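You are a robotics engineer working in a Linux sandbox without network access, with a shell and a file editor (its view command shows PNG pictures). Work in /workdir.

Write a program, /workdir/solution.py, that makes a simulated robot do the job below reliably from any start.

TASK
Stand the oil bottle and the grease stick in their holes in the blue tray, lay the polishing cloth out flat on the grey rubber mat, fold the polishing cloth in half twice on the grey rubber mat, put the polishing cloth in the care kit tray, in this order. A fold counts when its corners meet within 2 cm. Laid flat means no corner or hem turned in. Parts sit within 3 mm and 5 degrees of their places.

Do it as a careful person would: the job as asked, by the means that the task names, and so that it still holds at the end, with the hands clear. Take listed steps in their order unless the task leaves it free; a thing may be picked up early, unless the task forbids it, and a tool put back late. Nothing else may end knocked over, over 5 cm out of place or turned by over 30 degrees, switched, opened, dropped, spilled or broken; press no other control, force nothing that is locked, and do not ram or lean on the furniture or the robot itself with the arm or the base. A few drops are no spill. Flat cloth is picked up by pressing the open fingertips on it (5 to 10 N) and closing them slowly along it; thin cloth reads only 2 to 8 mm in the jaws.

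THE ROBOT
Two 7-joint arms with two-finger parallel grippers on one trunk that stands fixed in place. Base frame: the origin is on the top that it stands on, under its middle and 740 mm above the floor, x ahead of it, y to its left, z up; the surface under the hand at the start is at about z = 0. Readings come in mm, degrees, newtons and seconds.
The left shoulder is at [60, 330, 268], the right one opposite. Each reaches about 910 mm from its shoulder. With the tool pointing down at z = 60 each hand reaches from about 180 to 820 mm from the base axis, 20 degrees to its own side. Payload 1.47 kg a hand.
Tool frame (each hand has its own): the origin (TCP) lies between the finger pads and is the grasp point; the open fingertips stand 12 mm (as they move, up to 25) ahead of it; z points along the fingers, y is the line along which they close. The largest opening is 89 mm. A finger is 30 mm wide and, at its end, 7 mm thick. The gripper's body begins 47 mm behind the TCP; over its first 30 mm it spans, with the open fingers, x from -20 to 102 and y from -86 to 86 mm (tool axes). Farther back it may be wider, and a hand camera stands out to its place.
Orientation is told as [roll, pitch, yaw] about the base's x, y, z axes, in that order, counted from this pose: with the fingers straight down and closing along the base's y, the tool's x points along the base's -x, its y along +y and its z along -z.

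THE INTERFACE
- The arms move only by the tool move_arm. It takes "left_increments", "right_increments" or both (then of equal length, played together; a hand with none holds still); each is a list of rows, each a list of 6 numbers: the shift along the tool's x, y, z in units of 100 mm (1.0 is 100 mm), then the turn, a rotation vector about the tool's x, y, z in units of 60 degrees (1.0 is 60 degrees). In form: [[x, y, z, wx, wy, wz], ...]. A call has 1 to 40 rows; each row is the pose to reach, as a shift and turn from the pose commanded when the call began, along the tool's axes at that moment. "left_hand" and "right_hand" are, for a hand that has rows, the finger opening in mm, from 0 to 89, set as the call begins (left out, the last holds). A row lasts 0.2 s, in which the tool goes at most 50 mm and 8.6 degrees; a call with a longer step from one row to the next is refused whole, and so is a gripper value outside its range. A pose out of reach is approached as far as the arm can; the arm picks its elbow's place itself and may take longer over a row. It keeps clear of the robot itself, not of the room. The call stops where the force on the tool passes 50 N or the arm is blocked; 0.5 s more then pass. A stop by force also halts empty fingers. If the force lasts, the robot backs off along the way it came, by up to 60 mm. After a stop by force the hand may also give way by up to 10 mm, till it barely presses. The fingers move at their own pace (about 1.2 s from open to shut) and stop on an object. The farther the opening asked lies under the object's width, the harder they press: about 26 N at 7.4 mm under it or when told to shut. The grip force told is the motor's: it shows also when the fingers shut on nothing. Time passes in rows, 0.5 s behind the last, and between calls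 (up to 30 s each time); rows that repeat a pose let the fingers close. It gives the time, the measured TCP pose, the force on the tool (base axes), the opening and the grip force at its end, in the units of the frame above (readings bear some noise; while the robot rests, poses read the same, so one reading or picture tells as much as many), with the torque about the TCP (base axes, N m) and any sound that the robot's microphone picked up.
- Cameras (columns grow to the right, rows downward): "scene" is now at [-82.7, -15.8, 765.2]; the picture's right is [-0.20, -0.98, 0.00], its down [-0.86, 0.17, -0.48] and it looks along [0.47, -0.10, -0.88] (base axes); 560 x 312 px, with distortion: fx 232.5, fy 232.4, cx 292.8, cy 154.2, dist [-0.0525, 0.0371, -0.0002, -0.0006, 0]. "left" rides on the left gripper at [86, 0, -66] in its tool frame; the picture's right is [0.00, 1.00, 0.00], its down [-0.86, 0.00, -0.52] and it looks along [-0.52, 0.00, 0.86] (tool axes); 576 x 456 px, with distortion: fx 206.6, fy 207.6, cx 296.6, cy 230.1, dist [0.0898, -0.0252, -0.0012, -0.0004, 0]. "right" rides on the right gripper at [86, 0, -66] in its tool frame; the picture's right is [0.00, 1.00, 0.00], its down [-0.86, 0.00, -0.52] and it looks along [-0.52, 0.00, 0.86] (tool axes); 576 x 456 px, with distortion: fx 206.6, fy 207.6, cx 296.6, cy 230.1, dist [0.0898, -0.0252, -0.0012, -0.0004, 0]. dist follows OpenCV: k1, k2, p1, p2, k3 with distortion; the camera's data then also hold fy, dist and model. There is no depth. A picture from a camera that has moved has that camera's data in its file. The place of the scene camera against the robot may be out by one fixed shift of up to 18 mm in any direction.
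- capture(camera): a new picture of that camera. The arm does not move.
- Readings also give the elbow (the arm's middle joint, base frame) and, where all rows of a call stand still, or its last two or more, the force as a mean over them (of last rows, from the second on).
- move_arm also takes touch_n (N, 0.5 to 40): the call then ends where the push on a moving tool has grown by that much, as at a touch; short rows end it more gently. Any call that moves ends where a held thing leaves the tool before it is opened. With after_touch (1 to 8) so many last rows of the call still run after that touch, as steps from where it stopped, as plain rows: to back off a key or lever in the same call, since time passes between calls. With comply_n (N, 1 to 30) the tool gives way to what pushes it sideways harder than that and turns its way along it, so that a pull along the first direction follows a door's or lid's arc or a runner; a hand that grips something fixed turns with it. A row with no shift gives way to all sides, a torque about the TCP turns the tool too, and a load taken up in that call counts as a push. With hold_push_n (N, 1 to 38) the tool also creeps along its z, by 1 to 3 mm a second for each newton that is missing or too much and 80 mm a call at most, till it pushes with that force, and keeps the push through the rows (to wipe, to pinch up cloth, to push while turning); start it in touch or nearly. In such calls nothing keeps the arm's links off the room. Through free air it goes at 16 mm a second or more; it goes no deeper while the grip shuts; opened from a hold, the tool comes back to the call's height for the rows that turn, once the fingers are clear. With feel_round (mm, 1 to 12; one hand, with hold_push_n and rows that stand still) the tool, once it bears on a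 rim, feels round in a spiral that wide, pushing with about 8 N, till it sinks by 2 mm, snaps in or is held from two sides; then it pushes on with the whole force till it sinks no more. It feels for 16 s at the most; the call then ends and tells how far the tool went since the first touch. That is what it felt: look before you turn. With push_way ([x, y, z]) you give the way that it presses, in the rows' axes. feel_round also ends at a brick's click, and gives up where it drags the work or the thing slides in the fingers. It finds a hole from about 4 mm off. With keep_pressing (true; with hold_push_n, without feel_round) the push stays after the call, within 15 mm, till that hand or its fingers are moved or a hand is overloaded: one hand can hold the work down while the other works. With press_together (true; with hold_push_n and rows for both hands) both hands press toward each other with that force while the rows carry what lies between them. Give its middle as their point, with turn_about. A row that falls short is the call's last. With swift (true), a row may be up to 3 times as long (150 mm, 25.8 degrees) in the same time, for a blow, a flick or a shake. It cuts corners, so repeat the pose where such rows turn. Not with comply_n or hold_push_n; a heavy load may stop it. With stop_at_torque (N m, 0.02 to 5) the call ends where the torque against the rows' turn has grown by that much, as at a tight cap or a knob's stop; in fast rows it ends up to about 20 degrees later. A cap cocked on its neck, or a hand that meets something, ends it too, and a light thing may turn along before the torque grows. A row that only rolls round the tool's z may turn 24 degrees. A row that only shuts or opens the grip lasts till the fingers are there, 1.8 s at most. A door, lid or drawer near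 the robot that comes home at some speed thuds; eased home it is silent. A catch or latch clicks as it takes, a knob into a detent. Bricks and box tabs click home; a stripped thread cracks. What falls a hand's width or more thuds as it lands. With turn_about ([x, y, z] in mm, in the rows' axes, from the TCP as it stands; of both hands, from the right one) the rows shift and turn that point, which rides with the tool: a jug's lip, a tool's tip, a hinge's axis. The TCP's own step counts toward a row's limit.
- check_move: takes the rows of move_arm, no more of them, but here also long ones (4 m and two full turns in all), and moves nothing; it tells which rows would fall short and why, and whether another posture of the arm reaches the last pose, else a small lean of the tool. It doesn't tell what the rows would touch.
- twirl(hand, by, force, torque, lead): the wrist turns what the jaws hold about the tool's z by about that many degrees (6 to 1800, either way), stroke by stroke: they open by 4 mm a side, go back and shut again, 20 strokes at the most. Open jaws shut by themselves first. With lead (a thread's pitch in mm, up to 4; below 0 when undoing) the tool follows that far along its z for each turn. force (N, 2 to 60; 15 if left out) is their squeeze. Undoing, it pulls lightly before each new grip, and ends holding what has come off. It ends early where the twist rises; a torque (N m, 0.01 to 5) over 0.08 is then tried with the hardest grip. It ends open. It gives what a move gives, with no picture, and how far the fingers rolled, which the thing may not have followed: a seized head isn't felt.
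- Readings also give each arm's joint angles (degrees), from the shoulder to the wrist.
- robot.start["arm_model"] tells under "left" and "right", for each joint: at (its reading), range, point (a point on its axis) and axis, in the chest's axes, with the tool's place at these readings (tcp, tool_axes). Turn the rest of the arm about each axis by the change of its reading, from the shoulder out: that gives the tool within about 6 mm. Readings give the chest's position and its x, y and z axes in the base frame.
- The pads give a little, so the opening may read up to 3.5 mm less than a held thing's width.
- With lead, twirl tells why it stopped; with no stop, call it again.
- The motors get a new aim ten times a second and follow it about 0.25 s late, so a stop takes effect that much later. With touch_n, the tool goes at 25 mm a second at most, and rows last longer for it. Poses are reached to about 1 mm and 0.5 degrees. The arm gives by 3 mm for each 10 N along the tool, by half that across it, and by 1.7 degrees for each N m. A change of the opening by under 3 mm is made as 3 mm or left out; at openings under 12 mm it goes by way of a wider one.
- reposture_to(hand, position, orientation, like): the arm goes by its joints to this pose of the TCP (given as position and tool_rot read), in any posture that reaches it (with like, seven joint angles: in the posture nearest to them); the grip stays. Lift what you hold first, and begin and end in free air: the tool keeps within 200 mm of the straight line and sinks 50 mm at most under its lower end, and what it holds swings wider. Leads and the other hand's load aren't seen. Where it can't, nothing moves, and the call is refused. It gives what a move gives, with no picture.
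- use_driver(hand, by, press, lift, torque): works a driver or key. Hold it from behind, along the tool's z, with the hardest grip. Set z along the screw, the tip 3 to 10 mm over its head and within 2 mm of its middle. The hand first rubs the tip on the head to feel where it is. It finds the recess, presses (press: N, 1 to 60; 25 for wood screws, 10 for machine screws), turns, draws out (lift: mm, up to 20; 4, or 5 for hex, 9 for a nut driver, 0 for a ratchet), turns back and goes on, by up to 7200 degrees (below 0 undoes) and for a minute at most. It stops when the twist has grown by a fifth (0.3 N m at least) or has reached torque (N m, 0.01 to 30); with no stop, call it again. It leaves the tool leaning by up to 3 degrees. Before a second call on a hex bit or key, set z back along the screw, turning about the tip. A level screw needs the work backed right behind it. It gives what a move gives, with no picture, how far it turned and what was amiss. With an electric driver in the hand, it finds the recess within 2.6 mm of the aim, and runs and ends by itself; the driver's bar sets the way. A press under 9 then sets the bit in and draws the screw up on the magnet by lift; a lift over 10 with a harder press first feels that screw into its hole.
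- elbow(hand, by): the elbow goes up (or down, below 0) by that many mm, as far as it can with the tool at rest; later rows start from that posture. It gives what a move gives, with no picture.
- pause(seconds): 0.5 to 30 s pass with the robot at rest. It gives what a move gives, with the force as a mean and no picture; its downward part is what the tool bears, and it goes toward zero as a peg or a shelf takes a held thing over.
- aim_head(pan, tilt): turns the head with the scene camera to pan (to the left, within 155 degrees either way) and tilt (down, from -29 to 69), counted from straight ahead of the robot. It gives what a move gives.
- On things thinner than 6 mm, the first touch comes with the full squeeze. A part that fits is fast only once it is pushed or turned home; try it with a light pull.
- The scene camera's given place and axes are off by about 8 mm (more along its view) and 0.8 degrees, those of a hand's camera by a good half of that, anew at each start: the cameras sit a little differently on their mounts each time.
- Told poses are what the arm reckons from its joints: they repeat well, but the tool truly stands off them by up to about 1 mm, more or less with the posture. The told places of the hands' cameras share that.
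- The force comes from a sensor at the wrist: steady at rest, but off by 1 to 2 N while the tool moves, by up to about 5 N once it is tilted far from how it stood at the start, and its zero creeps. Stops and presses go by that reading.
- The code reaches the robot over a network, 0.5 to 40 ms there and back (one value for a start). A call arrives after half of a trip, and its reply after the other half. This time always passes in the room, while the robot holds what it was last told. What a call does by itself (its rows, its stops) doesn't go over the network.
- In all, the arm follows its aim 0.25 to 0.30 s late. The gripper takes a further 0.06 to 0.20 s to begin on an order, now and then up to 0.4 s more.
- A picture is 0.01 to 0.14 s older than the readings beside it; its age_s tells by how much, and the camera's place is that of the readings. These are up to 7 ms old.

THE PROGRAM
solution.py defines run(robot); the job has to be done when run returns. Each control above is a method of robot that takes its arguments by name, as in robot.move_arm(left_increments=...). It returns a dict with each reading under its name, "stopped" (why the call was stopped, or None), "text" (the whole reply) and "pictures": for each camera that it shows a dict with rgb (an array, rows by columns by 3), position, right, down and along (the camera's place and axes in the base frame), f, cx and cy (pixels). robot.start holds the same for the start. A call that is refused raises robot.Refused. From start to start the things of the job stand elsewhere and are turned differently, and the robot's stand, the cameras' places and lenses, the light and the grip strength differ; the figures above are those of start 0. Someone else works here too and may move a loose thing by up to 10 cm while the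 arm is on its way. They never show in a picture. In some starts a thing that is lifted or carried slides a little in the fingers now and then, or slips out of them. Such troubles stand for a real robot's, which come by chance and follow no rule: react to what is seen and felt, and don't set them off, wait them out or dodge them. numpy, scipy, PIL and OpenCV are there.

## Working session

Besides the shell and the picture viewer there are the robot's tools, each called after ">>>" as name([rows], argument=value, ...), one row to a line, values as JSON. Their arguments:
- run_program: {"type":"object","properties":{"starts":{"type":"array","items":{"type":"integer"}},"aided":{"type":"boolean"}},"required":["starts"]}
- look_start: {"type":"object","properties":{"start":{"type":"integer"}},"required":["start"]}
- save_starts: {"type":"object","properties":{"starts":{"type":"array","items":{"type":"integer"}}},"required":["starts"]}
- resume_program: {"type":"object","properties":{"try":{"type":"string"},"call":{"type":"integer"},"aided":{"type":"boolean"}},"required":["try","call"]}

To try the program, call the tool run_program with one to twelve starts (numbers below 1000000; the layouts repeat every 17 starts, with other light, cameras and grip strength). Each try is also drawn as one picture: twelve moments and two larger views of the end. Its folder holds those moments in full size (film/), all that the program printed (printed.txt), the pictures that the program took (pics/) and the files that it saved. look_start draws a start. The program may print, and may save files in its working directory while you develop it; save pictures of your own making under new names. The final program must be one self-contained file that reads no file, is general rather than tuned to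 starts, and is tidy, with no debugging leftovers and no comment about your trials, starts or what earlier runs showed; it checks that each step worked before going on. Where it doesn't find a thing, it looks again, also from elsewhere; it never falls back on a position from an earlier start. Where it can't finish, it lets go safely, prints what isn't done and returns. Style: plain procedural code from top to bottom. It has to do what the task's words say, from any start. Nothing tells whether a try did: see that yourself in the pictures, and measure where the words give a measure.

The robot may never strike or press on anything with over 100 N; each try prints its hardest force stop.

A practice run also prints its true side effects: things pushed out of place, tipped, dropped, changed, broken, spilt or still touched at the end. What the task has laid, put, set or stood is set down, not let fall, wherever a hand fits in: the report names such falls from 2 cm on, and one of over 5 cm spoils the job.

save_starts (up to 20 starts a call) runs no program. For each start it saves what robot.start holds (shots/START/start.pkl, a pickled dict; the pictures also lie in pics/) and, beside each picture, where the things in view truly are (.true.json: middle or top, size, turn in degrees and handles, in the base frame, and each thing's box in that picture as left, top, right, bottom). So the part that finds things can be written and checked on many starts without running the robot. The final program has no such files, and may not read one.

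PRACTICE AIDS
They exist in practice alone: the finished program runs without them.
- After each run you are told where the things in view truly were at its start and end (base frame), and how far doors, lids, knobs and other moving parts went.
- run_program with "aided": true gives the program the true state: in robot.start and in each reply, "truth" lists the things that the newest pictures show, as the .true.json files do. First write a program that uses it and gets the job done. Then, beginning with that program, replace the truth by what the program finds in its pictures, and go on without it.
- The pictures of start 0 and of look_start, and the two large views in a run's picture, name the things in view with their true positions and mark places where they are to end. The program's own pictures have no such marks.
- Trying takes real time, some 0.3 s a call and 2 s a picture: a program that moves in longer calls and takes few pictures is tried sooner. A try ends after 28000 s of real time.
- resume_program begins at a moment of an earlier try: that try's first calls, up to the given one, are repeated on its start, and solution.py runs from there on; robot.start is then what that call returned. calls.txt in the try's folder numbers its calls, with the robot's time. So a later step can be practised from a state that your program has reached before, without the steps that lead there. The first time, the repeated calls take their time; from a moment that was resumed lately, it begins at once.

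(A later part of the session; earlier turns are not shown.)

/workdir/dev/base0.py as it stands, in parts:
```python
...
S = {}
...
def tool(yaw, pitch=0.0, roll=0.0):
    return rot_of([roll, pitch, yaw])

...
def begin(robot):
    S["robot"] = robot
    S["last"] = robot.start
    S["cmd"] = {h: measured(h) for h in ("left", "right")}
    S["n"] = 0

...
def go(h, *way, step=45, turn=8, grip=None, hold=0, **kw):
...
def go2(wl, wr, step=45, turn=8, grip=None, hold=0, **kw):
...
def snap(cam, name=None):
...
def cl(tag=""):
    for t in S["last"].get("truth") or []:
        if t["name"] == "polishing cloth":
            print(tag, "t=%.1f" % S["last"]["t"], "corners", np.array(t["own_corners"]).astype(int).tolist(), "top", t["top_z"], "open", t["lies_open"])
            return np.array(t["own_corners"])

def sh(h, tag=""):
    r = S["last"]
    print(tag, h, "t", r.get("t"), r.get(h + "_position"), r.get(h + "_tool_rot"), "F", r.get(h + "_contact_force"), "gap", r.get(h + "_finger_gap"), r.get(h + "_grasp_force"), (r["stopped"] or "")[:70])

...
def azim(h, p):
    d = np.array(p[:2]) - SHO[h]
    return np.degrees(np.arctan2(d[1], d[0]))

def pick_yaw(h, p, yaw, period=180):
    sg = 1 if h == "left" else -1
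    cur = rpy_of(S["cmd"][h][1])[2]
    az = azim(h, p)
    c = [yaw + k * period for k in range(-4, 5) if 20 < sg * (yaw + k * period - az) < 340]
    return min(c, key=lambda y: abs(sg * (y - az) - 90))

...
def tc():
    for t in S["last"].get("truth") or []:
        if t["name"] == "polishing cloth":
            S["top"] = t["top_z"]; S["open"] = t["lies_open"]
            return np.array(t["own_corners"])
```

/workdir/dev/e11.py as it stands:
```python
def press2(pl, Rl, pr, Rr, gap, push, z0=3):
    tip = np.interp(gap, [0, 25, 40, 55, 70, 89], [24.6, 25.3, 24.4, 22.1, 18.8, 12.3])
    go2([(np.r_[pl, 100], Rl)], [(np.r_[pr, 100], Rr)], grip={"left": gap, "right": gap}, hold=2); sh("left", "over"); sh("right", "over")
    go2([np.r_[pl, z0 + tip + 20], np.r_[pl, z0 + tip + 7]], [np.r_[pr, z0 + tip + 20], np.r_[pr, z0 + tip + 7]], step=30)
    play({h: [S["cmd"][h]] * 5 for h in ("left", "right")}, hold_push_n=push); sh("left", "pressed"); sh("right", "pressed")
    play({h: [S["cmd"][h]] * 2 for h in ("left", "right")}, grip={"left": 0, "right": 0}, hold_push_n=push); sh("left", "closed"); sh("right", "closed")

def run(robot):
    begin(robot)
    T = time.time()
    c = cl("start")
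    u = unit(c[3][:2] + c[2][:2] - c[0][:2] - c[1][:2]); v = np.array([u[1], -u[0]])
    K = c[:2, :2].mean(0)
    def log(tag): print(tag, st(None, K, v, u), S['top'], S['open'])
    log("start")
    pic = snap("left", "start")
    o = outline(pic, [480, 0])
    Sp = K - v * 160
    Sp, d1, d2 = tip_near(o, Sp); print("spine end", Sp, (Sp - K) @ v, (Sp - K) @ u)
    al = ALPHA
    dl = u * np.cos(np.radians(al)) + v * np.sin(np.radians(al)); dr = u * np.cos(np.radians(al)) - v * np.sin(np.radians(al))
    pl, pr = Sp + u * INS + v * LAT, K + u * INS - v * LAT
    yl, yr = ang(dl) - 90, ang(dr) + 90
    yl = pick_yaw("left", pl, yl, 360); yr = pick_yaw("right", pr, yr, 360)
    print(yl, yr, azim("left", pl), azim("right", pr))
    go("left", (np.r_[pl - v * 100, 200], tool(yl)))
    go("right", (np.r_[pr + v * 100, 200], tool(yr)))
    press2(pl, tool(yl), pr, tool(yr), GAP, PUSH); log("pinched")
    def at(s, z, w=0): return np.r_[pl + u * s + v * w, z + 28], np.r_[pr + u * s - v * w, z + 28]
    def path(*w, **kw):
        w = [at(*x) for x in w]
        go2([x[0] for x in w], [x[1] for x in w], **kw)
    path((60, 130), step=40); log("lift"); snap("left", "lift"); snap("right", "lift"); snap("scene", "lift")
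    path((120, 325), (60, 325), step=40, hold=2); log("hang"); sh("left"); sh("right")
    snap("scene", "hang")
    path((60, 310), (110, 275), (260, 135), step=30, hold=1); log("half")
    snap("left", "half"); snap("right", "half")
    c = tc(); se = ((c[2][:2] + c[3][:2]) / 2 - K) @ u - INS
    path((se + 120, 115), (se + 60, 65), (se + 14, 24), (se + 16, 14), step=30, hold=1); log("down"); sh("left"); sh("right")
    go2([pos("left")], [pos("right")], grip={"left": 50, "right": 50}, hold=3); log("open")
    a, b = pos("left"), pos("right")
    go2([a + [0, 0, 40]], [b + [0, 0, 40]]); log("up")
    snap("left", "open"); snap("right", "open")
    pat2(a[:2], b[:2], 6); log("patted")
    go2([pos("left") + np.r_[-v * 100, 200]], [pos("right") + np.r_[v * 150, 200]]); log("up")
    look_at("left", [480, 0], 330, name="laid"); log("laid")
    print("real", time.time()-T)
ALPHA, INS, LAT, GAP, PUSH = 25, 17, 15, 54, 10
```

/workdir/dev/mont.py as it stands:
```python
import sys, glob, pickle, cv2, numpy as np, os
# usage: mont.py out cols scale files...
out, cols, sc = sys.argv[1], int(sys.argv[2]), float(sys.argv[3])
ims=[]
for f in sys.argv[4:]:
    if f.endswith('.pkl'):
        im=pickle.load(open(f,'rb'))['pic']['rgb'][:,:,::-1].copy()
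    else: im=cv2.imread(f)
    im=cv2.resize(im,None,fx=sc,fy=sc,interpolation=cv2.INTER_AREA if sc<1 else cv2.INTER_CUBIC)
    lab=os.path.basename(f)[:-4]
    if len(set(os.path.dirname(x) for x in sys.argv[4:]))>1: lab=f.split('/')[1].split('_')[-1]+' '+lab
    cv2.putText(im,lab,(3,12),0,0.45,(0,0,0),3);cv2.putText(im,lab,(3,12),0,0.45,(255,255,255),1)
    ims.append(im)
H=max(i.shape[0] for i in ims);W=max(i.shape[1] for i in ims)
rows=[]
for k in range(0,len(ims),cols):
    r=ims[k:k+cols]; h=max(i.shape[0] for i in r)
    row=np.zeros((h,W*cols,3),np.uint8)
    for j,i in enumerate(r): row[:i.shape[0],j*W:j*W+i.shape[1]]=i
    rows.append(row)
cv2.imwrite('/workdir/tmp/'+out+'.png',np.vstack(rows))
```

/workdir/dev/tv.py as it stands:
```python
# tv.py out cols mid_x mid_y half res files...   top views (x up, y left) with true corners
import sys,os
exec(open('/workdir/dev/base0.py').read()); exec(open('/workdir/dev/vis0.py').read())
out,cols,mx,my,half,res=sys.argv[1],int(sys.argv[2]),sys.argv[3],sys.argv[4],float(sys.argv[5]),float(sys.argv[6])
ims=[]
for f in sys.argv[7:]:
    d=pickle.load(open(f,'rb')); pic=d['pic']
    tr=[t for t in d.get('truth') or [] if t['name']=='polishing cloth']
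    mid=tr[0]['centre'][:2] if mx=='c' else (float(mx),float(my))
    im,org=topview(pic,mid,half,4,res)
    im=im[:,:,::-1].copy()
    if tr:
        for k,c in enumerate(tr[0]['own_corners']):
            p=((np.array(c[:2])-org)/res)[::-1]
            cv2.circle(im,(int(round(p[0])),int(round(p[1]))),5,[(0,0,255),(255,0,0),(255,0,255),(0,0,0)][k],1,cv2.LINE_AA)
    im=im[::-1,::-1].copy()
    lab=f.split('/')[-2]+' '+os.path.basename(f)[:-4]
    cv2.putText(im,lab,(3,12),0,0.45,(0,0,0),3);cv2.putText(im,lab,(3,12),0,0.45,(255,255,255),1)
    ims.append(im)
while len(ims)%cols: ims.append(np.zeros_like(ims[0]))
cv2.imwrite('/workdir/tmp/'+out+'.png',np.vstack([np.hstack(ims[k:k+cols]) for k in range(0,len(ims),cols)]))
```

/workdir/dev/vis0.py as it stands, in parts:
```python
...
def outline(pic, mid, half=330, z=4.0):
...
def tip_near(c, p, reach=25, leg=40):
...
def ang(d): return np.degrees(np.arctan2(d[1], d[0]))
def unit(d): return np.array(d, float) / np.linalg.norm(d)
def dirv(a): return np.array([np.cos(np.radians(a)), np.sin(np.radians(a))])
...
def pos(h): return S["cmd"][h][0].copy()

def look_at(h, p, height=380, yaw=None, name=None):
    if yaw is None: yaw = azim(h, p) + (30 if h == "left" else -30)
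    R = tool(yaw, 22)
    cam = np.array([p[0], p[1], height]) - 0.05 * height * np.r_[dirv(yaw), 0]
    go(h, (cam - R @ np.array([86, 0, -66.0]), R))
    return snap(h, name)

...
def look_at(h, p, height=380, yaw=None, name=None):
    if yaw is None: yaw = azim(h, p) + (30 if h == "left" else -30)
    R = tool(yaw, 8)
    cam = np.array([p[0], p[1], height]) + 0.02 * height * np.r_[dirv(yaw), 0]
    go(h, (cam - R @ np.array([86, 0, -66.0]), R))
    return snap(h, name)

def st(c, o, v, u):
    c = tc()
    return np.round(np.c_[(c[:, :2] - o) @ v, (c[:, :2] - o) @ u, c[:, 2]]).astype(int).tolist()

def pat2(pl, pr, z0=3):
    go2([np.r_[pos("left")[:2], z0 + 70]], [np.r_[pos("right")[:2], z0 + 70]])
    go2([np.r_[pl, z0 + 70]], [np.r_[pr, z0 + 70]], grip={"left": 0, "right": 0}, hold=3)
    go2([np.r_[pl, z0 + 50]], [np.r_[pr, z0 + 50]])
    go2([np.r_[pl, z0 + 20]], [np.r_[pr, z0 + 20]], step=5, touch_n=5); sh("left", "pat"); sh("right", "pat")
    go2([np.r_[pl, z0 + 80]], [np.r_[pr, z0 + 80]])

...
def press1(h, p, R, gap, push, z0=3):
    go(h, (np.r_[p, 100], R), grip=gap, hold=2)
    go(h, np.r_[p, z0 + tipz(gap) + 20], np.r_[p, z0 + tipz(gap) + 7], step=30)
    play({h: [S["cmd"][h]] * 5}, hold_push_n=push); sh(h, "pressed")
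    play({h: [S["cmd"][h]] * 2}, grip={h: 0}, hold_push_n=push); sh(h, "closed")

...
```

```bash
cd /workdir; d=$(ls -d runs/* | tail -1); python3 dev/mont.py a 3 0.8 $d/v*.pkl
```

```text
(no output)
```

View /workdir/tmp/a.png

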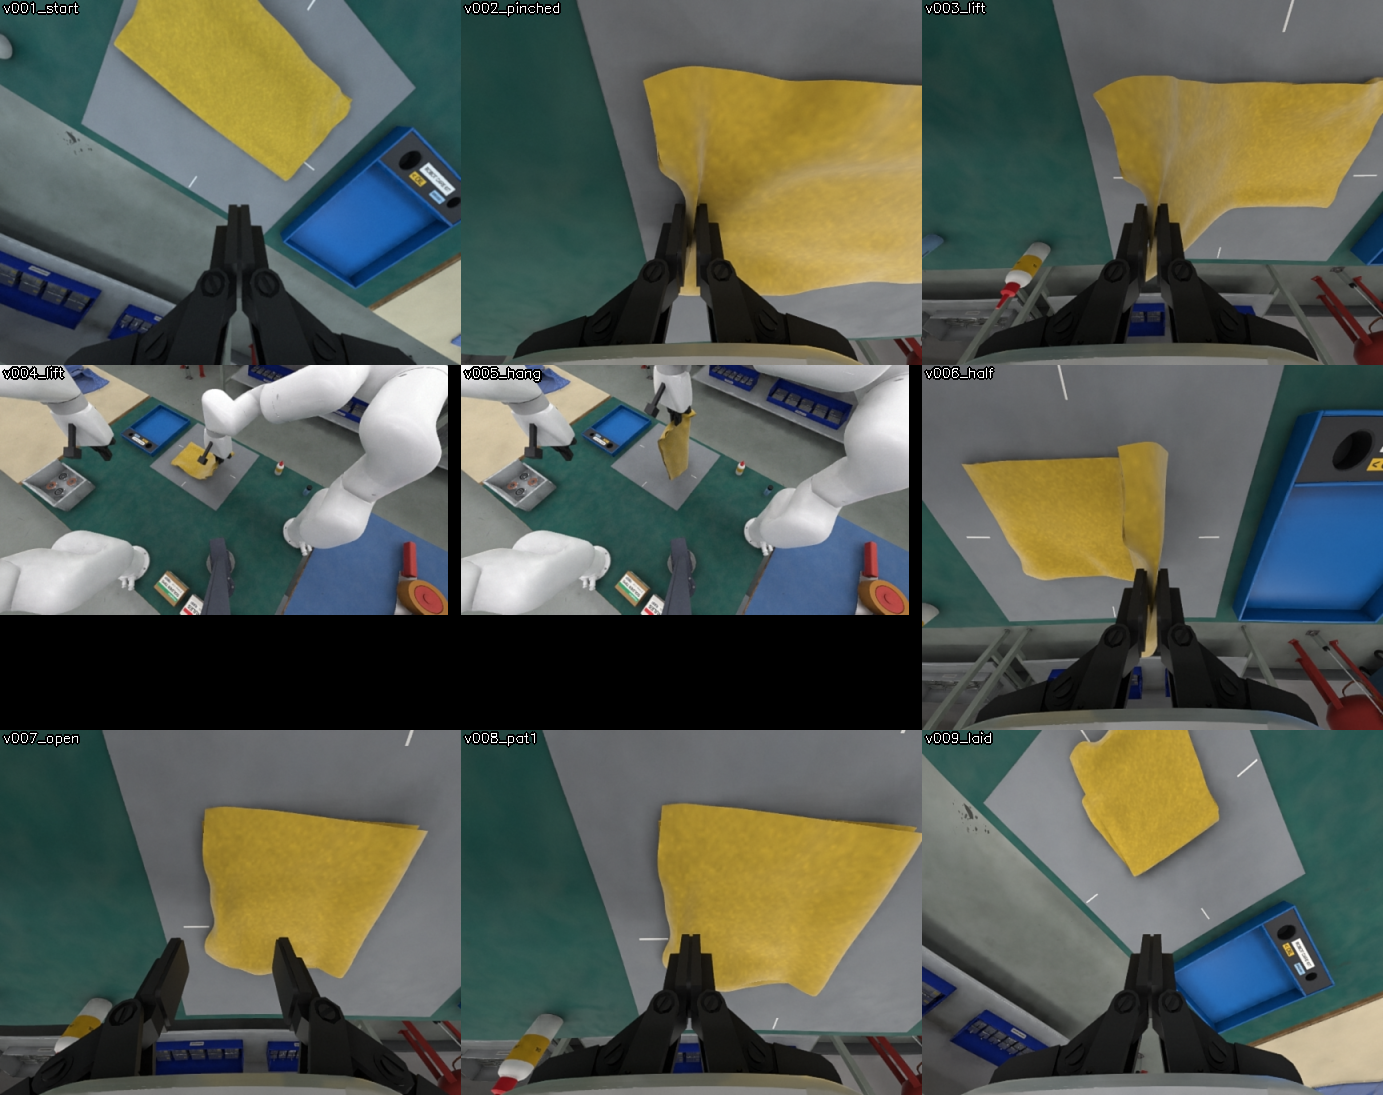

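```bash
cd /workdir; d=$(ls -d runs/* | tail -1); python3 dev/tv.py a 3 450 -10 230 1 $d/v001*.pkl $d/v006* $d/v009*
```

```text
(no output)
```

View /workdir/tmp/a.png

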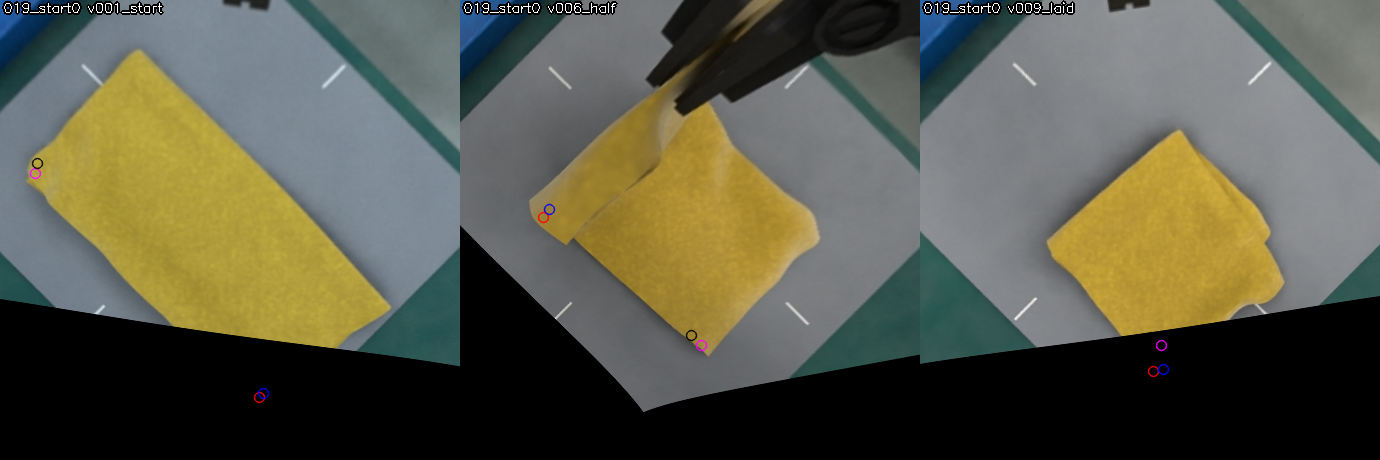

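```bash
cd /workdir/dev; python3 - <<'EOF'
s=open('e11.py').read()
a=s.index('    pic = snap("left", "start")'); b=s.index('    press2(pl, tool(yl)')
s=s[:a]+'''    pic = look_at("left", [430, -30], 350, name="start")
    o = outline(pic, [480, 0])
    Sp, d1, d2 = tip_near(o, K + v * 160); print("spine end", Sp, (Sp - K) @ v, (Sp - K) @ u)
    al = ALPHA
    dl = u * np.cos(np.radians(al)) + v * np.sin(np.radians(al)); dr = u * np.cos(np.radians(al)) - v * np.sin(np.radians(al))
    pl, pr = K + u * INS + v * LAT, Sp + u * INS - v * LAT
    yl, yr = ang(dl) - 90 + 360, ang(dr) + 90 - 360
    print(yl, yr, azim("left", pl), azim("right", pr))
    go("left", (np.r_[pl - v * 100, 200], tool(120)), (np.r_[pl - v * 100 + u * 100, 200], tool(200)), (np.r_[pl - v * 100 + u * 100, 200], tool(yl))); sh("left")
    go("right", (np.r_[pr + v * 60, 200], tool(-120)), (np.r_[pr + v * 60, 200], tool(yr))); sh("right")
'''+s[b:]
s=s.replace("se = ((c[2][:2] + c[3][:2]) / 2 - K) @ u - INS","se = ((c[2][:2] + c[3][:2]) / 2 - K) @ u; te = ((c[2][:2] + c[3][:2] - c[0][:2] - c[1][:2]) / 2) @ v; pl = pl + v * te; pr = pr + v * te")
s=s.replace("(se + 14, 24), (se + 16, 14)","(se + 2, 24), (se + 4, 14)")
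s=s.replace('look_at("left", [480, 0], 330, name="laid")','look_at("right", [450, -20], 330, name="laid")')
open('e11.py','w').write(s)
s=open('vis0.py').read()
s=s.replace("+ 0.02 * height * np.r_[dirv(yaw), 0]","- 0.15 * height * np.r_[dirv(yaw), 0]")
open('vis0.py','w').write(s)
EOF
cat base0.py vis0.py e11.py > ../solution.py
```

```text
(no output)
```

>>> resume_program(try="runs/014_start0", call=83, aided=true)

```text
start 0: the program ran to its end; ended at 184 s after 30 calls; force stops 0; side effects: none; picture: runs/020_start0/film.png
truly, at the start (base frame, mm): rail oil bottle middle [362.0, -334.0, 47.0], turned -113.0 degrees; grease stick middle [228.0, -424.0, 32.0], turned -62.0 degrees; polishing cloth middle [166.0, -133.0, 21.0], its own corners [[68.0, -195.0, 1.0], [131.0, -88.0, 1.0], [266.0, -163.0, 1.0], [211.0, -272.0, 1.0]], 29% lying open; grey rubber mat top [491.0, 4.0, 3.0], turned 45.0 degrees; care kit tray top [767.0, 223.0, 4.0], turned 45.0 degrees
truly, at the end (base frame, mm): rail oil bottle middle [362.0, -334.0, 47.0], turned -113.0 degrees; polishing cloth middle [485.0, -7.0, 12.0], its own corners [[382.0, -6.0, 10.0], [391.0, -5.0, 7.0], [380.0, -27.0, 4.0], [393.0, 0.0, 6.0]], 26% lying open; grey rubber mat top [491.0, 4.0, 3.0], turned 45.0 degrees; care kit tray top [767.0, 223.0, 4.0], turned 45.0 degrees; care kit tray middle [746.0, 244.0, 15.0], turned 45.0 degrees
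start t=133.6 corners [[283, -39, 5], [286, -44, 6], [506, 185, 4], [516, 183, 4]] top 23.0 open 0.5
start [[-3, 1, 5], [3, -1, 6], [-4, 317, 4], [4, 322, 4]] 23.0 0.5
spine end [ 381.39756084 -166.62890177] 157.0401979681052 -19.61518740300297
289.8732396326723 -200.12676036732768 -56.26995031991498 29.9455290385305
 left t 143.6 [308.0, 100.9, 199.5] [-0.1, 0.0, -69.8] F [0.3, 0.2, -0.1] gap 0.0 21.2 
 right t 147.1 [425.8, -186.3, 199.9] [-0.3, 0.2, 160.0] F [0.2, 0.1, 0.2] gap 0.0 19.1 
over left t 148.9 [307.4, -40.2, 99.7] [-0.2, -0.1, -70.1] F [0.6, 0.1, -0.1] gap 53.6 0.0 
over right t 148.9 [383.3, -143.3, 100.1] [-0.2, 0.1, 159.8] F [0.3, 0.3, 0.1] gap 54.0 0.0 
pressed left t 151.7 [310.1, -40.0, 26.1] [0.6, -0.1, -69.8] F [1.5, 3.0, 9.7] gap 54.7 3.2 
pressed right t 151.7 [385.1, -140.8, 25.9] [-0.7, 0.3, 160.0] F [-1.6, 1.8, 10.1] gap 55.1 2.5 
closed left t 157.4 [311.1, -43.5, 30.3] [0.4, -0.7, -70.2] F [3.4, -2.4, 10.1] gap 4.0 8.8 
closed right t 157.4 [385.5, -137.3, 32.3] [-0.8, 0.1, 160.0] F [-3.1, 8.2, 9.6] gap 3.2 25.7 
pinched [[10, 21, 34], [22, 14, 8], [3, 314, 4], [1, 303, 4]] 34.0 0.46
lift [[7, 79, 158], [18, 73, 131], [5, 310, 9], [0, 300, 5]] 158.0 0.38
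hang [[8, 79, 352], [18, 74, 325], [56, 74, 22], [48, 124, 34]] 352.0 0.12
 left t 161.5 [350.3, 1.0, 347.0] [0.3, -0.6, -70.2] F [4.1, -5.0, -0.4] gap 3.2 7.9 
 right t 161.5 [422.8, -101.1, 346.7] [-0.4, -0.3, 160.3] F [-3.7, 5.3, 0.5] gap 2.9 26.0 
half [[6, 278, 162], [17, 273, 135], [59, 76, 5], [49, 106, 9]] 162.0 0.29
down [[49, 113, 43], [60, 108, 16], [57, 78, 4], [47, 106, 4]] 43.0 0.24
 left t 167.3 [403.3, -4.4, 37.8] [0.4, -1.0, -70.2] F [5.9, -7.2, 0.4] gap 3.2 7.8 
 right t 167.3 [479.1, -106.3, 42.5] [-0.5, -0.6, 160.5] F [-5.6, 7.2, 0.6] gap 2.9 25.6 
open [[45, 107, 28], [56, 108, 8], [57, 78, 4], [48, 107, 7]] 48.0 0.26
up [[45, 97, 24], [56, 108, 7], [57, 78, 4], [47, 106, 4]] 48.0 0.26
pat left t 176.8 [404.3, -3.0, 32.1] [0.0, -0.1, -70.1] F [-1.1, 0.6, 3.1] gap 0.0 20.2 stopped in row 6 (left hand): the force on the tool changed by as much
pat right t 176.8 [483.1, -111.1, 31.1] [-0.2, 0.1, 160.1] F [0.4, 0.2, 0.5] gap 0.0 20.7 stopped in row 6 (left hand): the force on the tool changed by as much
patted [[44, 94, 10], [49, 101, 7], [57, 78, 4], [47, 106, 6]] 46.0 0.26
up [[44, 94, 10], [49, 101, 7], [57, 78, 4], [47, 106, 6]] 46.0 0.26
laid [[44, 94, 10], [49, 101, 7], [57, 78, 4], [47, 106, 6]] 46.0 0.26
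real 159.64664721488953
```

```bash
cd /workdir; d=$(ls -d runs/* | tail -1); python3 dev/mont.py a 4 0.65 $d/v*.pkl
```

```text
(no output)
```

View /workdir/tmp/a.png

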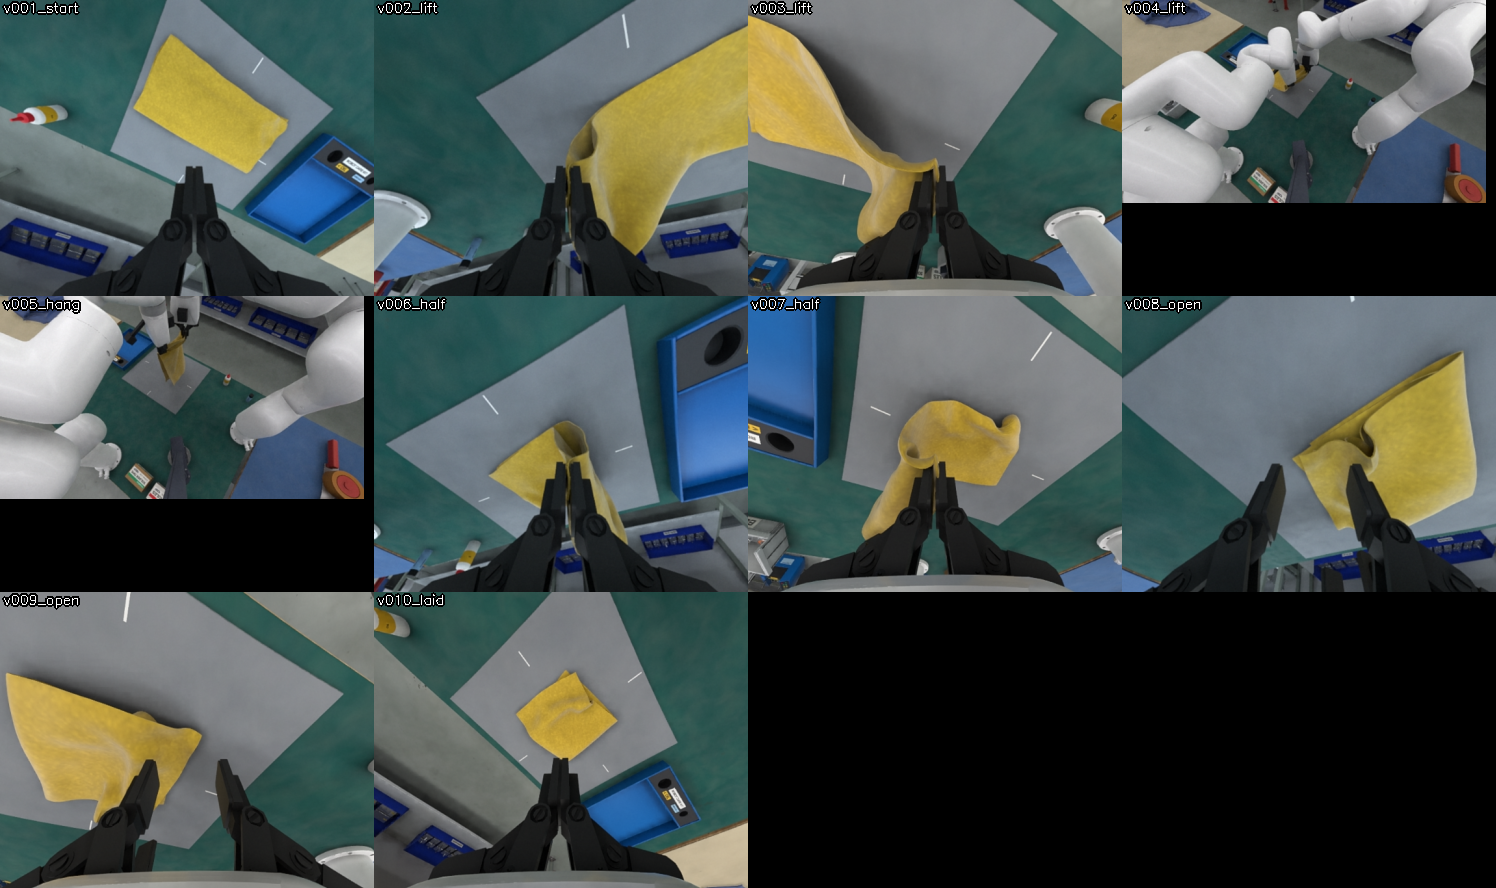

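```bash
cd /workdir/dev
python3 - <<'EOF'
s=open('e11.py').read()
a=s.index('def press2'); b=s.index('def run')
open('vis0.py','a').write("\n"+s[a:b])
EOF
cat > e13.py <<'EOF'
def run(robot):
    begin(robot)
    T=time.time()
    c = cl("start")
    N, L = c[0][:2], c[3][:2]
    u = unit(L - N); v = np.array([u[1], -u[0]])
    def log(tag): print(tag, st(None, N, v, u), S['top'], S['open'])
    go("right", ([450, -200, 150], tool(-90)))
    go2([(np.r_[c[2][:2] - [12, 0], 100], tool(90))], [(np.r_[c[1][:2], 100], tool(-180))])
    pat2(c[2][:2] - [12, 0], c[1][:2]); log("patted")
    c = tc()
    ml, mr = (c[3][:2] + c[2][:2]) / 2, (c[0][:2] + c[1][:2]) / 2
    pl, pr = ml - u * LAT, mr + u * LAT
    yl = pick_yaw("left", pl, ang(v) + 90); yr = pick_yaw("right", pr, ang(v) + 90)
    print(yl, yr)
    go2([(np.r_[pl, 150], tool(yl))], [(np.r_[pr, 150], tool(yr))])
    press2(pl, tool(yl), pr, tool(yr), GAP, 8); log("pinched")
    snap("left", "pinched"); snap("right", "pinched")
    def at(s, z, w=0): return np.r_[pl + v * s + u * w, z + 28], np.r_[pr + v * s - u * w, z + 28]
    def path(*w, **kw):
        w = [at(*x) for x in w]
        go2([x[0] for x in w], [x[1] for x in w], **kw)
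    path((0, 175), step=30, hold=2); log("hang"); sh("left"); sh("right"); snap("scene", "hang"); snap("left", "hang")
    path((-60, 175), (-40, 140), (20, 95), (90, 20), (100, 8), step=25, hold=1); log("down"); sh("left"); sh("right")
    go2([pos("left")], [pos("right")], grip={"left": 40, "right": 40}, hold=3); log("open")
    a, b = pos("left"), pos("right")
    go2([a + [0, 0, 60]], [b + [0, 0, 60]]); log("up")
    snap("left", "open"); snap("right", "open")
    go2([(pos("left") + [-100, 200, 200], tool(90))], [pos("right") + [0, -150, 200]]); log("up")
    look_at("left", [480, 0], 330, name="laid"); log("laid")
    print("real", time.time()-T)
LAT, GAP = 16, 40
EOF
cat base0.py vis0.py e13.py > ../solution.py
```

```text
(no output)
```

>>> resume_program(try="runs/006_start0", call=51, aided=true)

```text
start 0: the program ran to its end; ended at 122 s after 25 calls; force stops 0; side effects: none; picture: runs/021_start0/film.png
truly, at the start (base frame, mm): rail oil bottle middle [362.0, -334.0, 47.0], turned -113.0 degrees; grease stick middle [228.0, -424.0, 32.0], turned -62.0 degrees; polishing cloth middle [166.0, -133.0, 21.0], its own corners [[68.0, -195.0, 1.0], [131.0, -88.0, 1.0], [266.0, -163.0, 1.0], [211.0, -272.0, 1.0]], 29% lying open; grey rubber mat top [491.0, 4.0, 3.0], turned 45.0 degrees; care kit tray top [767.0, 223.0, 4.0], turned 45.0 degrees
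truly, at the end (base frame, mm): rail oil bottle middle [362.0, -334.0, 47.0], turned -113.0 degrees; grease stick middle [228.0, -424.0, 32.0], turned -62.0 degrees; polishing cloth middle [523.0, 40.0, 12.0], its own corners [[317.0, 67.0, 4.0], [547.0, -125.0, 4.0], [609.0, 177.0, 4.0], [603.0, 173.0, 5.0]], 54% lying open; grey rubber mat top [491.0, 4.0, 3.0], turned 45.0 degrees; care kit tray top [767.0, 223.0, 4.0], turned 45.0 degrees; care kit tray middle [746.0, 244.0, 15.0], turned 45.0 degrees
start t=79.5 corners [[243, 8, 4], [479, -214, 4], [704, 4, 4], [481, 238, 4]] top 17.0 open 0.99
pat left t 93.6 [691.0, 3.3, 29.5] [0.2, -0.2, 89.8] F [-0.1, 0.4, 1.3] gap 0.0 21.1 stopped in row 6 (left hand): the force on the tool changed by as much
pat right t 93.6 [479.7, -213.5, 29.6] [-0.1, 0.2, -179.9] F [-0.3, -0.1, 0.5] gap 0.0 18.8 stopped in row 6 (left hand): the force on the tool changed by as much
patted [[0, 0, 4], [324, 15, 4], [324, 332, 4], [0, 331, 4]] 15.0 0.99
44.02068034566051 -135.9793196543395
over left t 99.5 [581.7, 111.6, 99.5] [0.0, 0.1, 44.2] F [0.2, 0.1, -0.5] gap 40.0 0.1 
over right t 99.5 [372.3, -92.6, 100.0] [0.0, -0.4, -136.2] F [0.1, -0.2, -0.1] gap 40.0 0.1 
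pressed left t 102.3 [582.4, 110.9, 28.7] [0.1, 0.1, 44.2] F [-4.0, 1.3, 9.0] gap 40.7 2.2 
pressed right t 102.3 [372.0, -92.7, 28.9] [0.0, -0.4, -136.2] F [-2.7, -2.5, 8.8] gap 40.3 1.0 
closed left t 108.0 [584.1, 109.6, 29.6] [-0.3, 0.2, 44.1] F [-0.4, -0.6, 7.5] gap 4.0 5.7 
closed right t 108.0 [374.3, -92.2, 29.2] [0.1, 0.0, -136.2] F [0.8, -1.5, 8.2] gap 0.0 20.5 
pinched [[4, 0, 4], [324, 15, 4], [316, 337, 4], [13, 335, 4]] 14.0 0.95
hang [[4, 9, 4], [328, 23, 4], [294, 346, 4], [33, 342, 4]] 77.0 0.91
 left t 109.2 [580.7, 111.3, 89.1] [-0.2, 0.1, 44.1] F [0.1, 0.3, -0.5] gap 2.5 25.9 stopped in row 3 (right hand): the held thing left the tool; the comma
 right t 109.2 [371.7, -92.8, 91.6] [0.0, -0.1, -136.1] F [0.6, 0.0, 0.3] gap 0.0 20.5 stopped in row 3 (right hand): the held thing left the tool; the comma
down [[9, 94, 4], [307, 126, 4], [134, 380, 4], [132, 374, 4]] 44.0 0.53
 left t 113.6 [652.3, 39.2, 35.9] [-0.2, 0.1, 44.1] F [-0.2, 0.3, 1.1] gap 2.5 25.5 
 right t 113.6 [441.8, -164.7, 35.6] [0.0, -0.3, -136.1] F [0.3, -0.1, 0.3] gap 0.0 20.6 
open [[9, 94, 4], [307, 126, 4], [133, 381, 4], [132, 374, 5]] 45.0 0.54
up [[9, 94, 4], [307, 126, 4], [133, 381, 4], [132, 374, 5]] 44.0 0.54
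up [[9, 94, 4], [307, 126, 4], [133, 381, 4], [132, 374, 5]] 44.0 0.54
laid [[9, 94, 4], [307, 126, 4], [133, 381, 4], [132, 374, 5]] 44.0 0.54
real 106.43758249282837
```

```bash
cd /workdir; d=$(ls -d runs/* | tail -1); python3 dev/mont.py a 4 0.65 $d/v*.pkl
```

```text
(no output)
```

View /workdir/tmp/a.png

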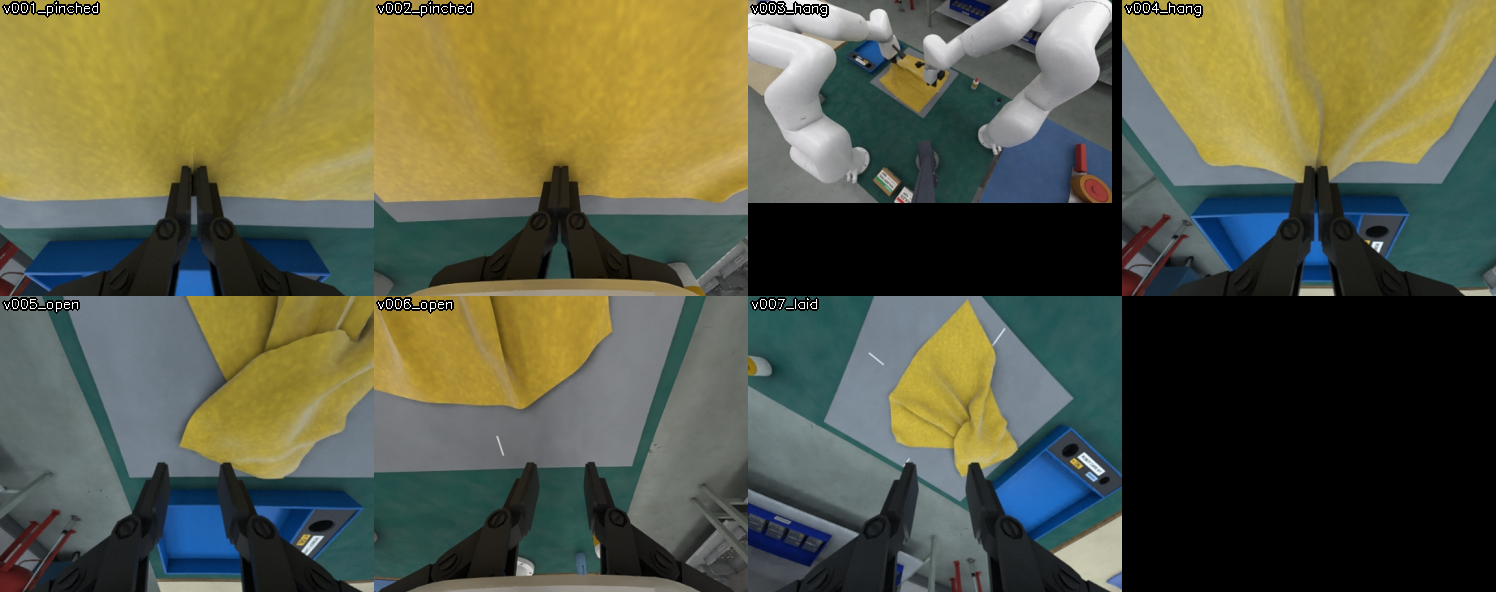

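```bash
cd /workdir/dev; sed -i 's/^LAT, GAP = 16, 40/LAT, GAP = 16, 64/; s/tool(yr), GAP, 8); log("pinched")/tool(yr), GAP, 10); log("pinched")/' e13.py; cat base0.py vis0.py e13.py > ../solution.py
```

```text
(no output)
```

>>> resume_program(try="runs/006_start0", call=51, aided=true)

```text
start 0: the program ran to its end; ended at 122 s after 25 calls; force stops 0; side effects: none; picture: runs/022_start0/film.png
truly, at the start (base frame, mm): rail oil bottle middle [362.0, -334.0, 47.0], turned -113.0 degrees; grease stick middle [228.0, -424.0, 32.0], turned -62.0 degrees; polishing cloth middle [166.0, -133.0, 21.0], its own corners [[68.0, -195.0, 1.0], [131.0, -88.0, 1.0], [266.0, -163.0, 1.0], [211.0, -272.0, 1.0]], 29% lying open; grey rubber mat top [491.0, 4.0, 3.0], turned 45.0 degrees; care kit tray top [767.0, 223.0, 4.0], turned 45.0 degrees
truly, at the end (base frame, mm): rail oil bottle middle [362.0, -334.0, 47.0], turned -113.0 degrees; grease stick middle [228.0, -424.0, 32.0], turned -62.0 degrees; polishing cloth middle [495.0, -16.0, 7.0], its own corners [[333.0, -92.0, 22.0], [336.0, -62.0, 9.0], [569.0, 149.0, 4.0], [571.0, 142.0, 13.0]], 49% lying open; grey rubber mat top [491.0, 4.0, 3.0], turned 45.0 degrees; care kit tray top [767.0, 223.0, 4.0], turned 45.0 degrees; care kit tray middle [746.0, 244.0, 15.0], turned 45.0 degrees
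start t=79.5 corners [[243, 8, 4], [479, -214, 4], [704, 4, 4], [481, 238, 4]] top 17.0 open 0.99
pat left t 92.8 [691.3, 3.8, 29.6] [0.1, -0.4, 89.9] F [0.8, -0.2, 1.4] gap 0.0 21.5 stopped in row 6 (left hand): the force on the tool changed by as much
pat right t 92.8 [479.3, -213.6, 30.4] [0.0, -0.1, -179.7] F [0.0, -0.2, 0.1] gap 0.0 18.4 stopped in row 6 (left hand): the force on the tool changed by as much
patted [[0, 0, 4], [324, 15, 4], [325, 333, 4], [0, 331, 4]] 15.0 0.99
44.02068034566051 -135.9793196543395
over left t 97.9 [582.0, 110.7, 98.8] [-0.3, 0.2, 44.0] F [0.1, 0.0, -0.4] gap 64.1 0.0 
over right t 97.9 [373.0, -92.6, 99.7] [0.4, 0.1, -136.1] F [0.0, 0.2, 0.2] gap 64.4 0.1 
pressed left t 101.2 [583.1, 110.1, 24.5] [0.0, 0.0, 44.0] F [-3.4, 1.2, 10.4] gap 65.2 3.8 
pressed right t 101.2 [374.3, -91.4, 24.0] [0.0, 0.2, -136.2] F [-1.1, -1.1, 7.9] gap 65.2 2.0 
closed left t 107.0 [583.3, 112.8, 29.4] [0.1, 0.0, 44.2] F [-5.1, 4.0, 10.2] gap 3.2 10.6 
closed right t 107.0 [373.5, -88.4, 29.7] [0.0, 0.7, -136.0] F [-2.6, 3.7, 9.7] gap 2.5 26.3 
pinched [[25, 0, 4], [314, 10, 4], [322, 335, 4], [28, 335, 4]] 20.0 0.89
hang [[164, -4, 38], [169, 12, 10], [173, 331, 6], [162, 329, 40]] 189.0 0.1
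 left t 109.3 [582.0, 109.9, 198.7] [-0.1, 0.1, 44.1] F [-0.1, 0.0, -0.5] gap 2.9 9.2 
 right t 109.3 [372.8, -95.2, 197.3] [0.2, 0.3, -136.2] F [0.4, 0.0, 0.0] gap 2.5 26.0 
down [[134, -5, 22], [115, 18, 9], [125, 332, 4], [132, 329, 13]] 22.0 0.47
 left t 113.1 [651.5, 36.4, 32.5] [-0.1, 0.1, 44.1] F [-0.1, -0.2, -0.1] gap 2.9 9.6 
 right t 113.1 [441.4, -168.3, 31.1] [0.0, 0.1, -136.2] F [-0.2, 0.3, 1.4] gap 2.5 25.7 
open [[134, -5, 22], [115, 18, 9], [125, 332, 4], [132, 329, 13]] 22.0 0.47
up [[134, -5, 22], [115, 18, 9], [125, 332, 4], [132, 329, 13]] 22.0 0.49
up [[134, -5, 22], [115, 18, 9], [125, 332, 4], [132, 329, 13]] 22.0 0.49
laid [[134, -5, 22], [115, 18, 9], [125, 332, 4], [132, 329, 13]] 22.0 0.49
real 151.64645862579346
```

```bash
cd /workdir; d=$(ls -d runs/* | tail -1); python3 dev/mont.py a 4 0.65 $d/v*.pkl
```

```text
(no output)
```

View /workdir/tmp/a.png

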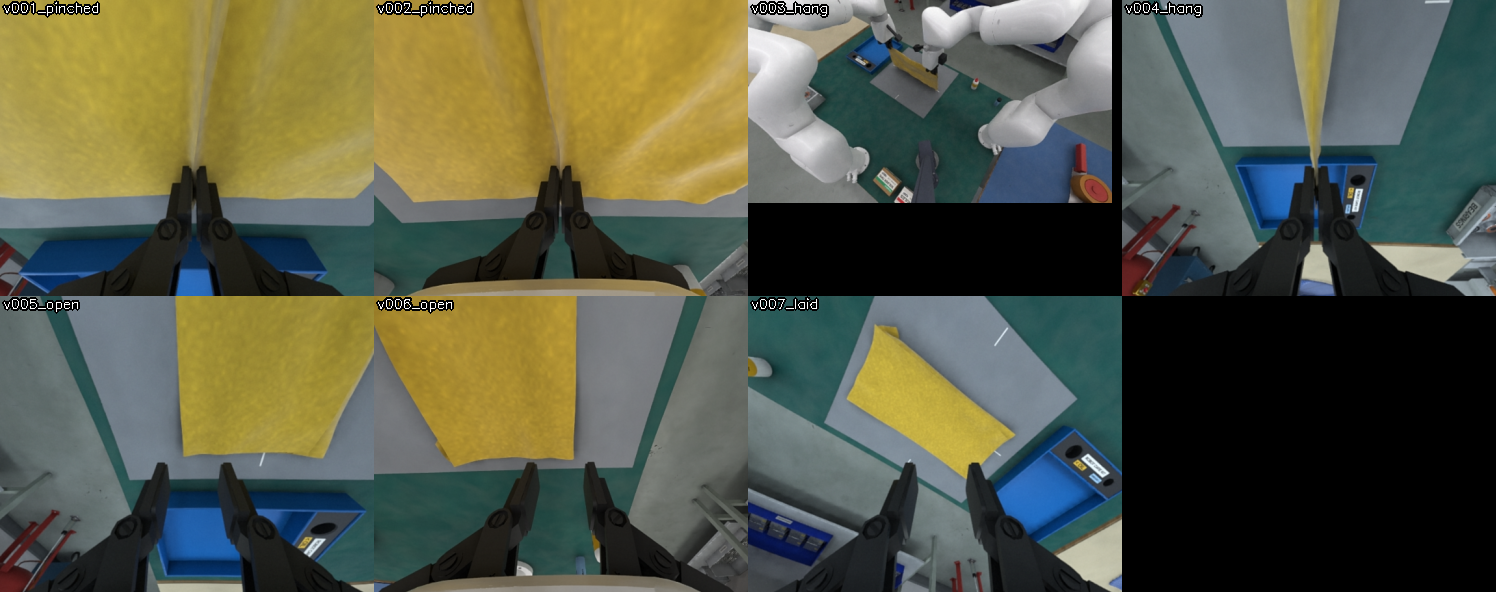

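```bash
cd /workdir/dev
cat > e14.py <<'EOF'
def tilted(yaw, d, a):
    return Rot.from_rotvec(np.radians(a) * np.array([d[1], -d[0], 0])).as_matrix() @ tool(yaw)

def run(robot):
    begin(robot)
    T = time.time()
    c = cl("start")
    u = unit(c[3][:2] + c[2][:2] - c[0][:2] - c[1][:2]); v = np.array([u[1], -u[0]])
    K = c[:2, :2].mean(0)
    def log(tag): print(tag, st(None, K, v, u), S['top'], S['open'])
    log("start")
    h = "right"
    go("left", [350, 300, 300])
    p = K + v * 80 + u * INS
    yaw = pick_yaw(h, p, ang(u) + 90)
    press1(h, p, tool(yaw), GAP, PUSH); log("pinched"); snap(h, "pinched")
    def path(*w, **kw):
        go(h, *[np.r_[p + u * s, z + 28] for s, z in w], **kw)
    path((60, 130), (120, 325), (110, 325), step=40, hold=2); log("hang"); sh(h)
    snap("scene", "hang"); snap(h, "hang")
    path((110, 310), (160, 275), (310, 135), step=30, hold=1); log("half")
    snap("right", "half")
    c = tc(); kb = (c[2][:2] + c[3][:2]) / 2
    se = (kb - K) @ u + GAP / 2 - 12
    p = p + v * ((kb - K) @ v)
    path((se + 110, 115), (se + 50, 65), (se - 2, 24), (se, 14), step=30, hold=1); log("down"); sh(h)
    snap("right", "down")
    go(h, pos(h), grip=60, hold=3); log("open")
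    a = pos(h)
    go(h, a + [0, 0, 60]); log("up")
    snap("right", "open")
    go(h, [400, -250, 250])
    h = "left"
    pic = look_at(h, [500, 20], 330, name="laid"); log("laid"); print("calls so far", S["last"]["t"])
    o = outline(pic, [500, 20], z=8)
    ou, ov = (o - K) @ u, (o - K) @ v
    print("extent", ou.min(), ou.max(), ov.min(), ov.max())
    p = K + u * (np.percentile(ou, 92) - 12) + v * (ov.min() + ov.max()) / 2
    yaw = pick_yaw(h, p, ang(u) + 90)
    press1(h, p, tool(yaw), GAP, PUSH); log("pinched"); snap(h, "pinched")
    go(h, np.r_[p - u * 40, 120], np.r_[p - u * 60, 240], step=40, hold=2); log("hang"); snap("scene", "hang")
    B = np.array([767, 223.0])
    y2 = yaw + 90
    def path(*w, **kw):
        go(h, *[(np.r_[B + v * s, z], tilted(y2, v, a)) for s, z, a in w], **kw)
    def log(tag): print(tag, st(None, B, v, u), S['top'], S['open'])
    path((-60, 250, 10), (80, 230, 30), step=35, hold=2); log("over"); sh(h); snap("scene", "over"); snap(h, "over")
    path((80, 180, 30), (45, 140, 30), (-20, 80, 20), (-62, 46, 0), step=25, hold=2); log("down"); sh(h); snap(h, "down")
    go(h, pos(h), grip=50, hold=3); log("open")
    go(h, pos(h) + [0, 0, 80]); log("up")
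    snap(h, "open")
    go(h, ([600, 230, 280], tool(0, 0) if False else tilted(y2, v, 0))); snap(h, "end"); snap("scene", "end")
    print("real", time.time()-T)
INS, GAP, PUSH = 8, 64, 10
EOF
cat base0.py vis0.py e14.py > ../solution.py
```

```text
(no output)
```

>>> resume_program(try="runs/014_start0", call=83, aided=true)

```text
start 0: the program ran to its end; ended at 188 s after 37 calls; force stops 0; side effects: none; picture: runs/023_start0/film.png
truly, at the start (base frame, mm): rail oil bottle middle [362.0, -334.0, 47.0], turned -113.0 degrees; grease stick middle [228.0, -424.0, 32.0], turned -62.0 degrees; polishing cloth middle [166.0, -133.0, 21.0], its own corners [[68.0, -195.0, 1.0], [131.0, -88.0, 1.0], [266.0, -163.0, 1.0], [211.0, -272.0, 1.0]], 29% lying open; grey rubber mat top [491.0, 4.0, 3.0], turned 45.0 degrees; care kit tray top [767.0, 223.0, 4.0], turned 45.0 degrees
truly, at the end (base frame, mm): rail oil bottle middle [362.0, -334.0, 47.0], turned -113.0 degrees; grease stick middle [228.0, -424.0, 32.0], turned -62.0 degrees; polishing cloth middle [769.0, 234.0, 15.0], its own corners [[729.0, 150.0, 6.0], [774.0, 152.0, 34.0], [786.0, 106.0, 5.0], [764.0, 134.0, 5.0]], 26% lying open; grey rubber mat top [491.0, 4.0, 3.0], turned 45.0 degrees; care kit tray top [767.0, 223.0, 4.0], turned 45.0 degrees; care kit tray middle [746.0, 244.0, 15.0], turned 45.0 degrees
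start t=133.6 corners [[283, -39, 5], [286, -44, 6], [506, 185, 4], [516, 183, 4]] top 23.0 open 0.5
start [[-3, 1, 5], [3, -1, 6], [-4, 317, 4], [4, 322, 4]] 23.0 0.5
pressed right t 140.9 [349.4, -90.0, 23.6] [0.5, 0.1, -45.2] F [-1.1, -0.4, 9.9] gap 65.5 3.5 
closed right t 144.4 [353.4, -86.6, 30.5] [1.6, -0.3, -44.9] F [4.4, 4.5, 9.8] gap 9.7 25.9 
pinched [[0, 6, 33], [8, -5, 11], [-2, 312, 4], [3, 310, 6]] 35.0 0.45
hang [[8, 105, 316], [20, 91, 301], [30, 123, 9], [42, 122, 17]] 343.0 0.08
 right t 147.6 [426.2, -16.5, 343.3] [0.2, 0.2, -45.0] F [0.1, 0.1, 0.2] gap 4.0 26.1 
half [[7, 339, 138], [16, 291, 127], [36, 112, 4], [50, 109, 7]] 163.0 0.27
down [[52, 124, 25], [64, 127, 23], [35, 110, 4], [50, 108, 7]] 42.0 0.22
 right t 153.6 [469.5, -30.9, 41.9] [0.2, 0.3, -45.0] F [-0.4, 1.0, 2.6] gap 4.0 26.0 
open [[44, 114, 27], [59, 121, 20], [32, 94, 4], [51, 106, 11]] 47.0 0.24
up [[44, 115, 26], [58, 122, 20], [32, 94, 4], [51, 106, 10]] 47.0 0.24
laid [[44, 115, 26], [58, 122, 20], [32, 94, 4], [51, 106, 10]] 47.0 0.24
calls so far 162.0
extent 72.3511644789997 257.17734901293255 21.725457520906264 214.49030806104628
pressed left t 169.5 [536.1, 39.9, 24.9] [0.7, 0.2, 134.5] F [-4.1, 1.2, 9.6] gap 64.8 3.4 
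closed left t 172.6 [537.8, 37.3, 32.7] [0.7, 0.9, 134.5] F [-1.8, -1.8, 11.4] gap 8.3 20.0 
pinched [[49, 139, 15], [62, 127, 25], [32, 94, 5], [51, 106, 11]] 40.0 0.23
hang [[50, 177, 106], [88, 168, 73], [62, 214, 31], [63, 210, 42]] 231.0 0.09
over [[95, -59, 107], [134, -31, 82], [96, -52, 30], [96, -47, 41]] 227.0 0.09
 left t 179.4 [822.9, 167.7, 231.5] [30.2, 0.4, -135.0] F [1.4, -0.9, 0.4] gap 3.2 6.3 
down [[23, -78, 5], [52, -44, 38], [96, -69, 5], [60, -64, 5]] 50.0 0.23
 left t 182.9 [722.9, 268.5, 47.4] [0.1, 0.3, -135.1] F [0.5, 0.0, 0.3] gap 3.2 6.3 
open [[26, -78, 6], [55, -45, 34], [96, -69, 5], [61, -65, 5]] 42.0 0.26
up [[25, -78, 6], [55, -45, 34], [96, -69, 5], [61, -65, 5]] 42.0 0.26
real 201.73004174232483
```

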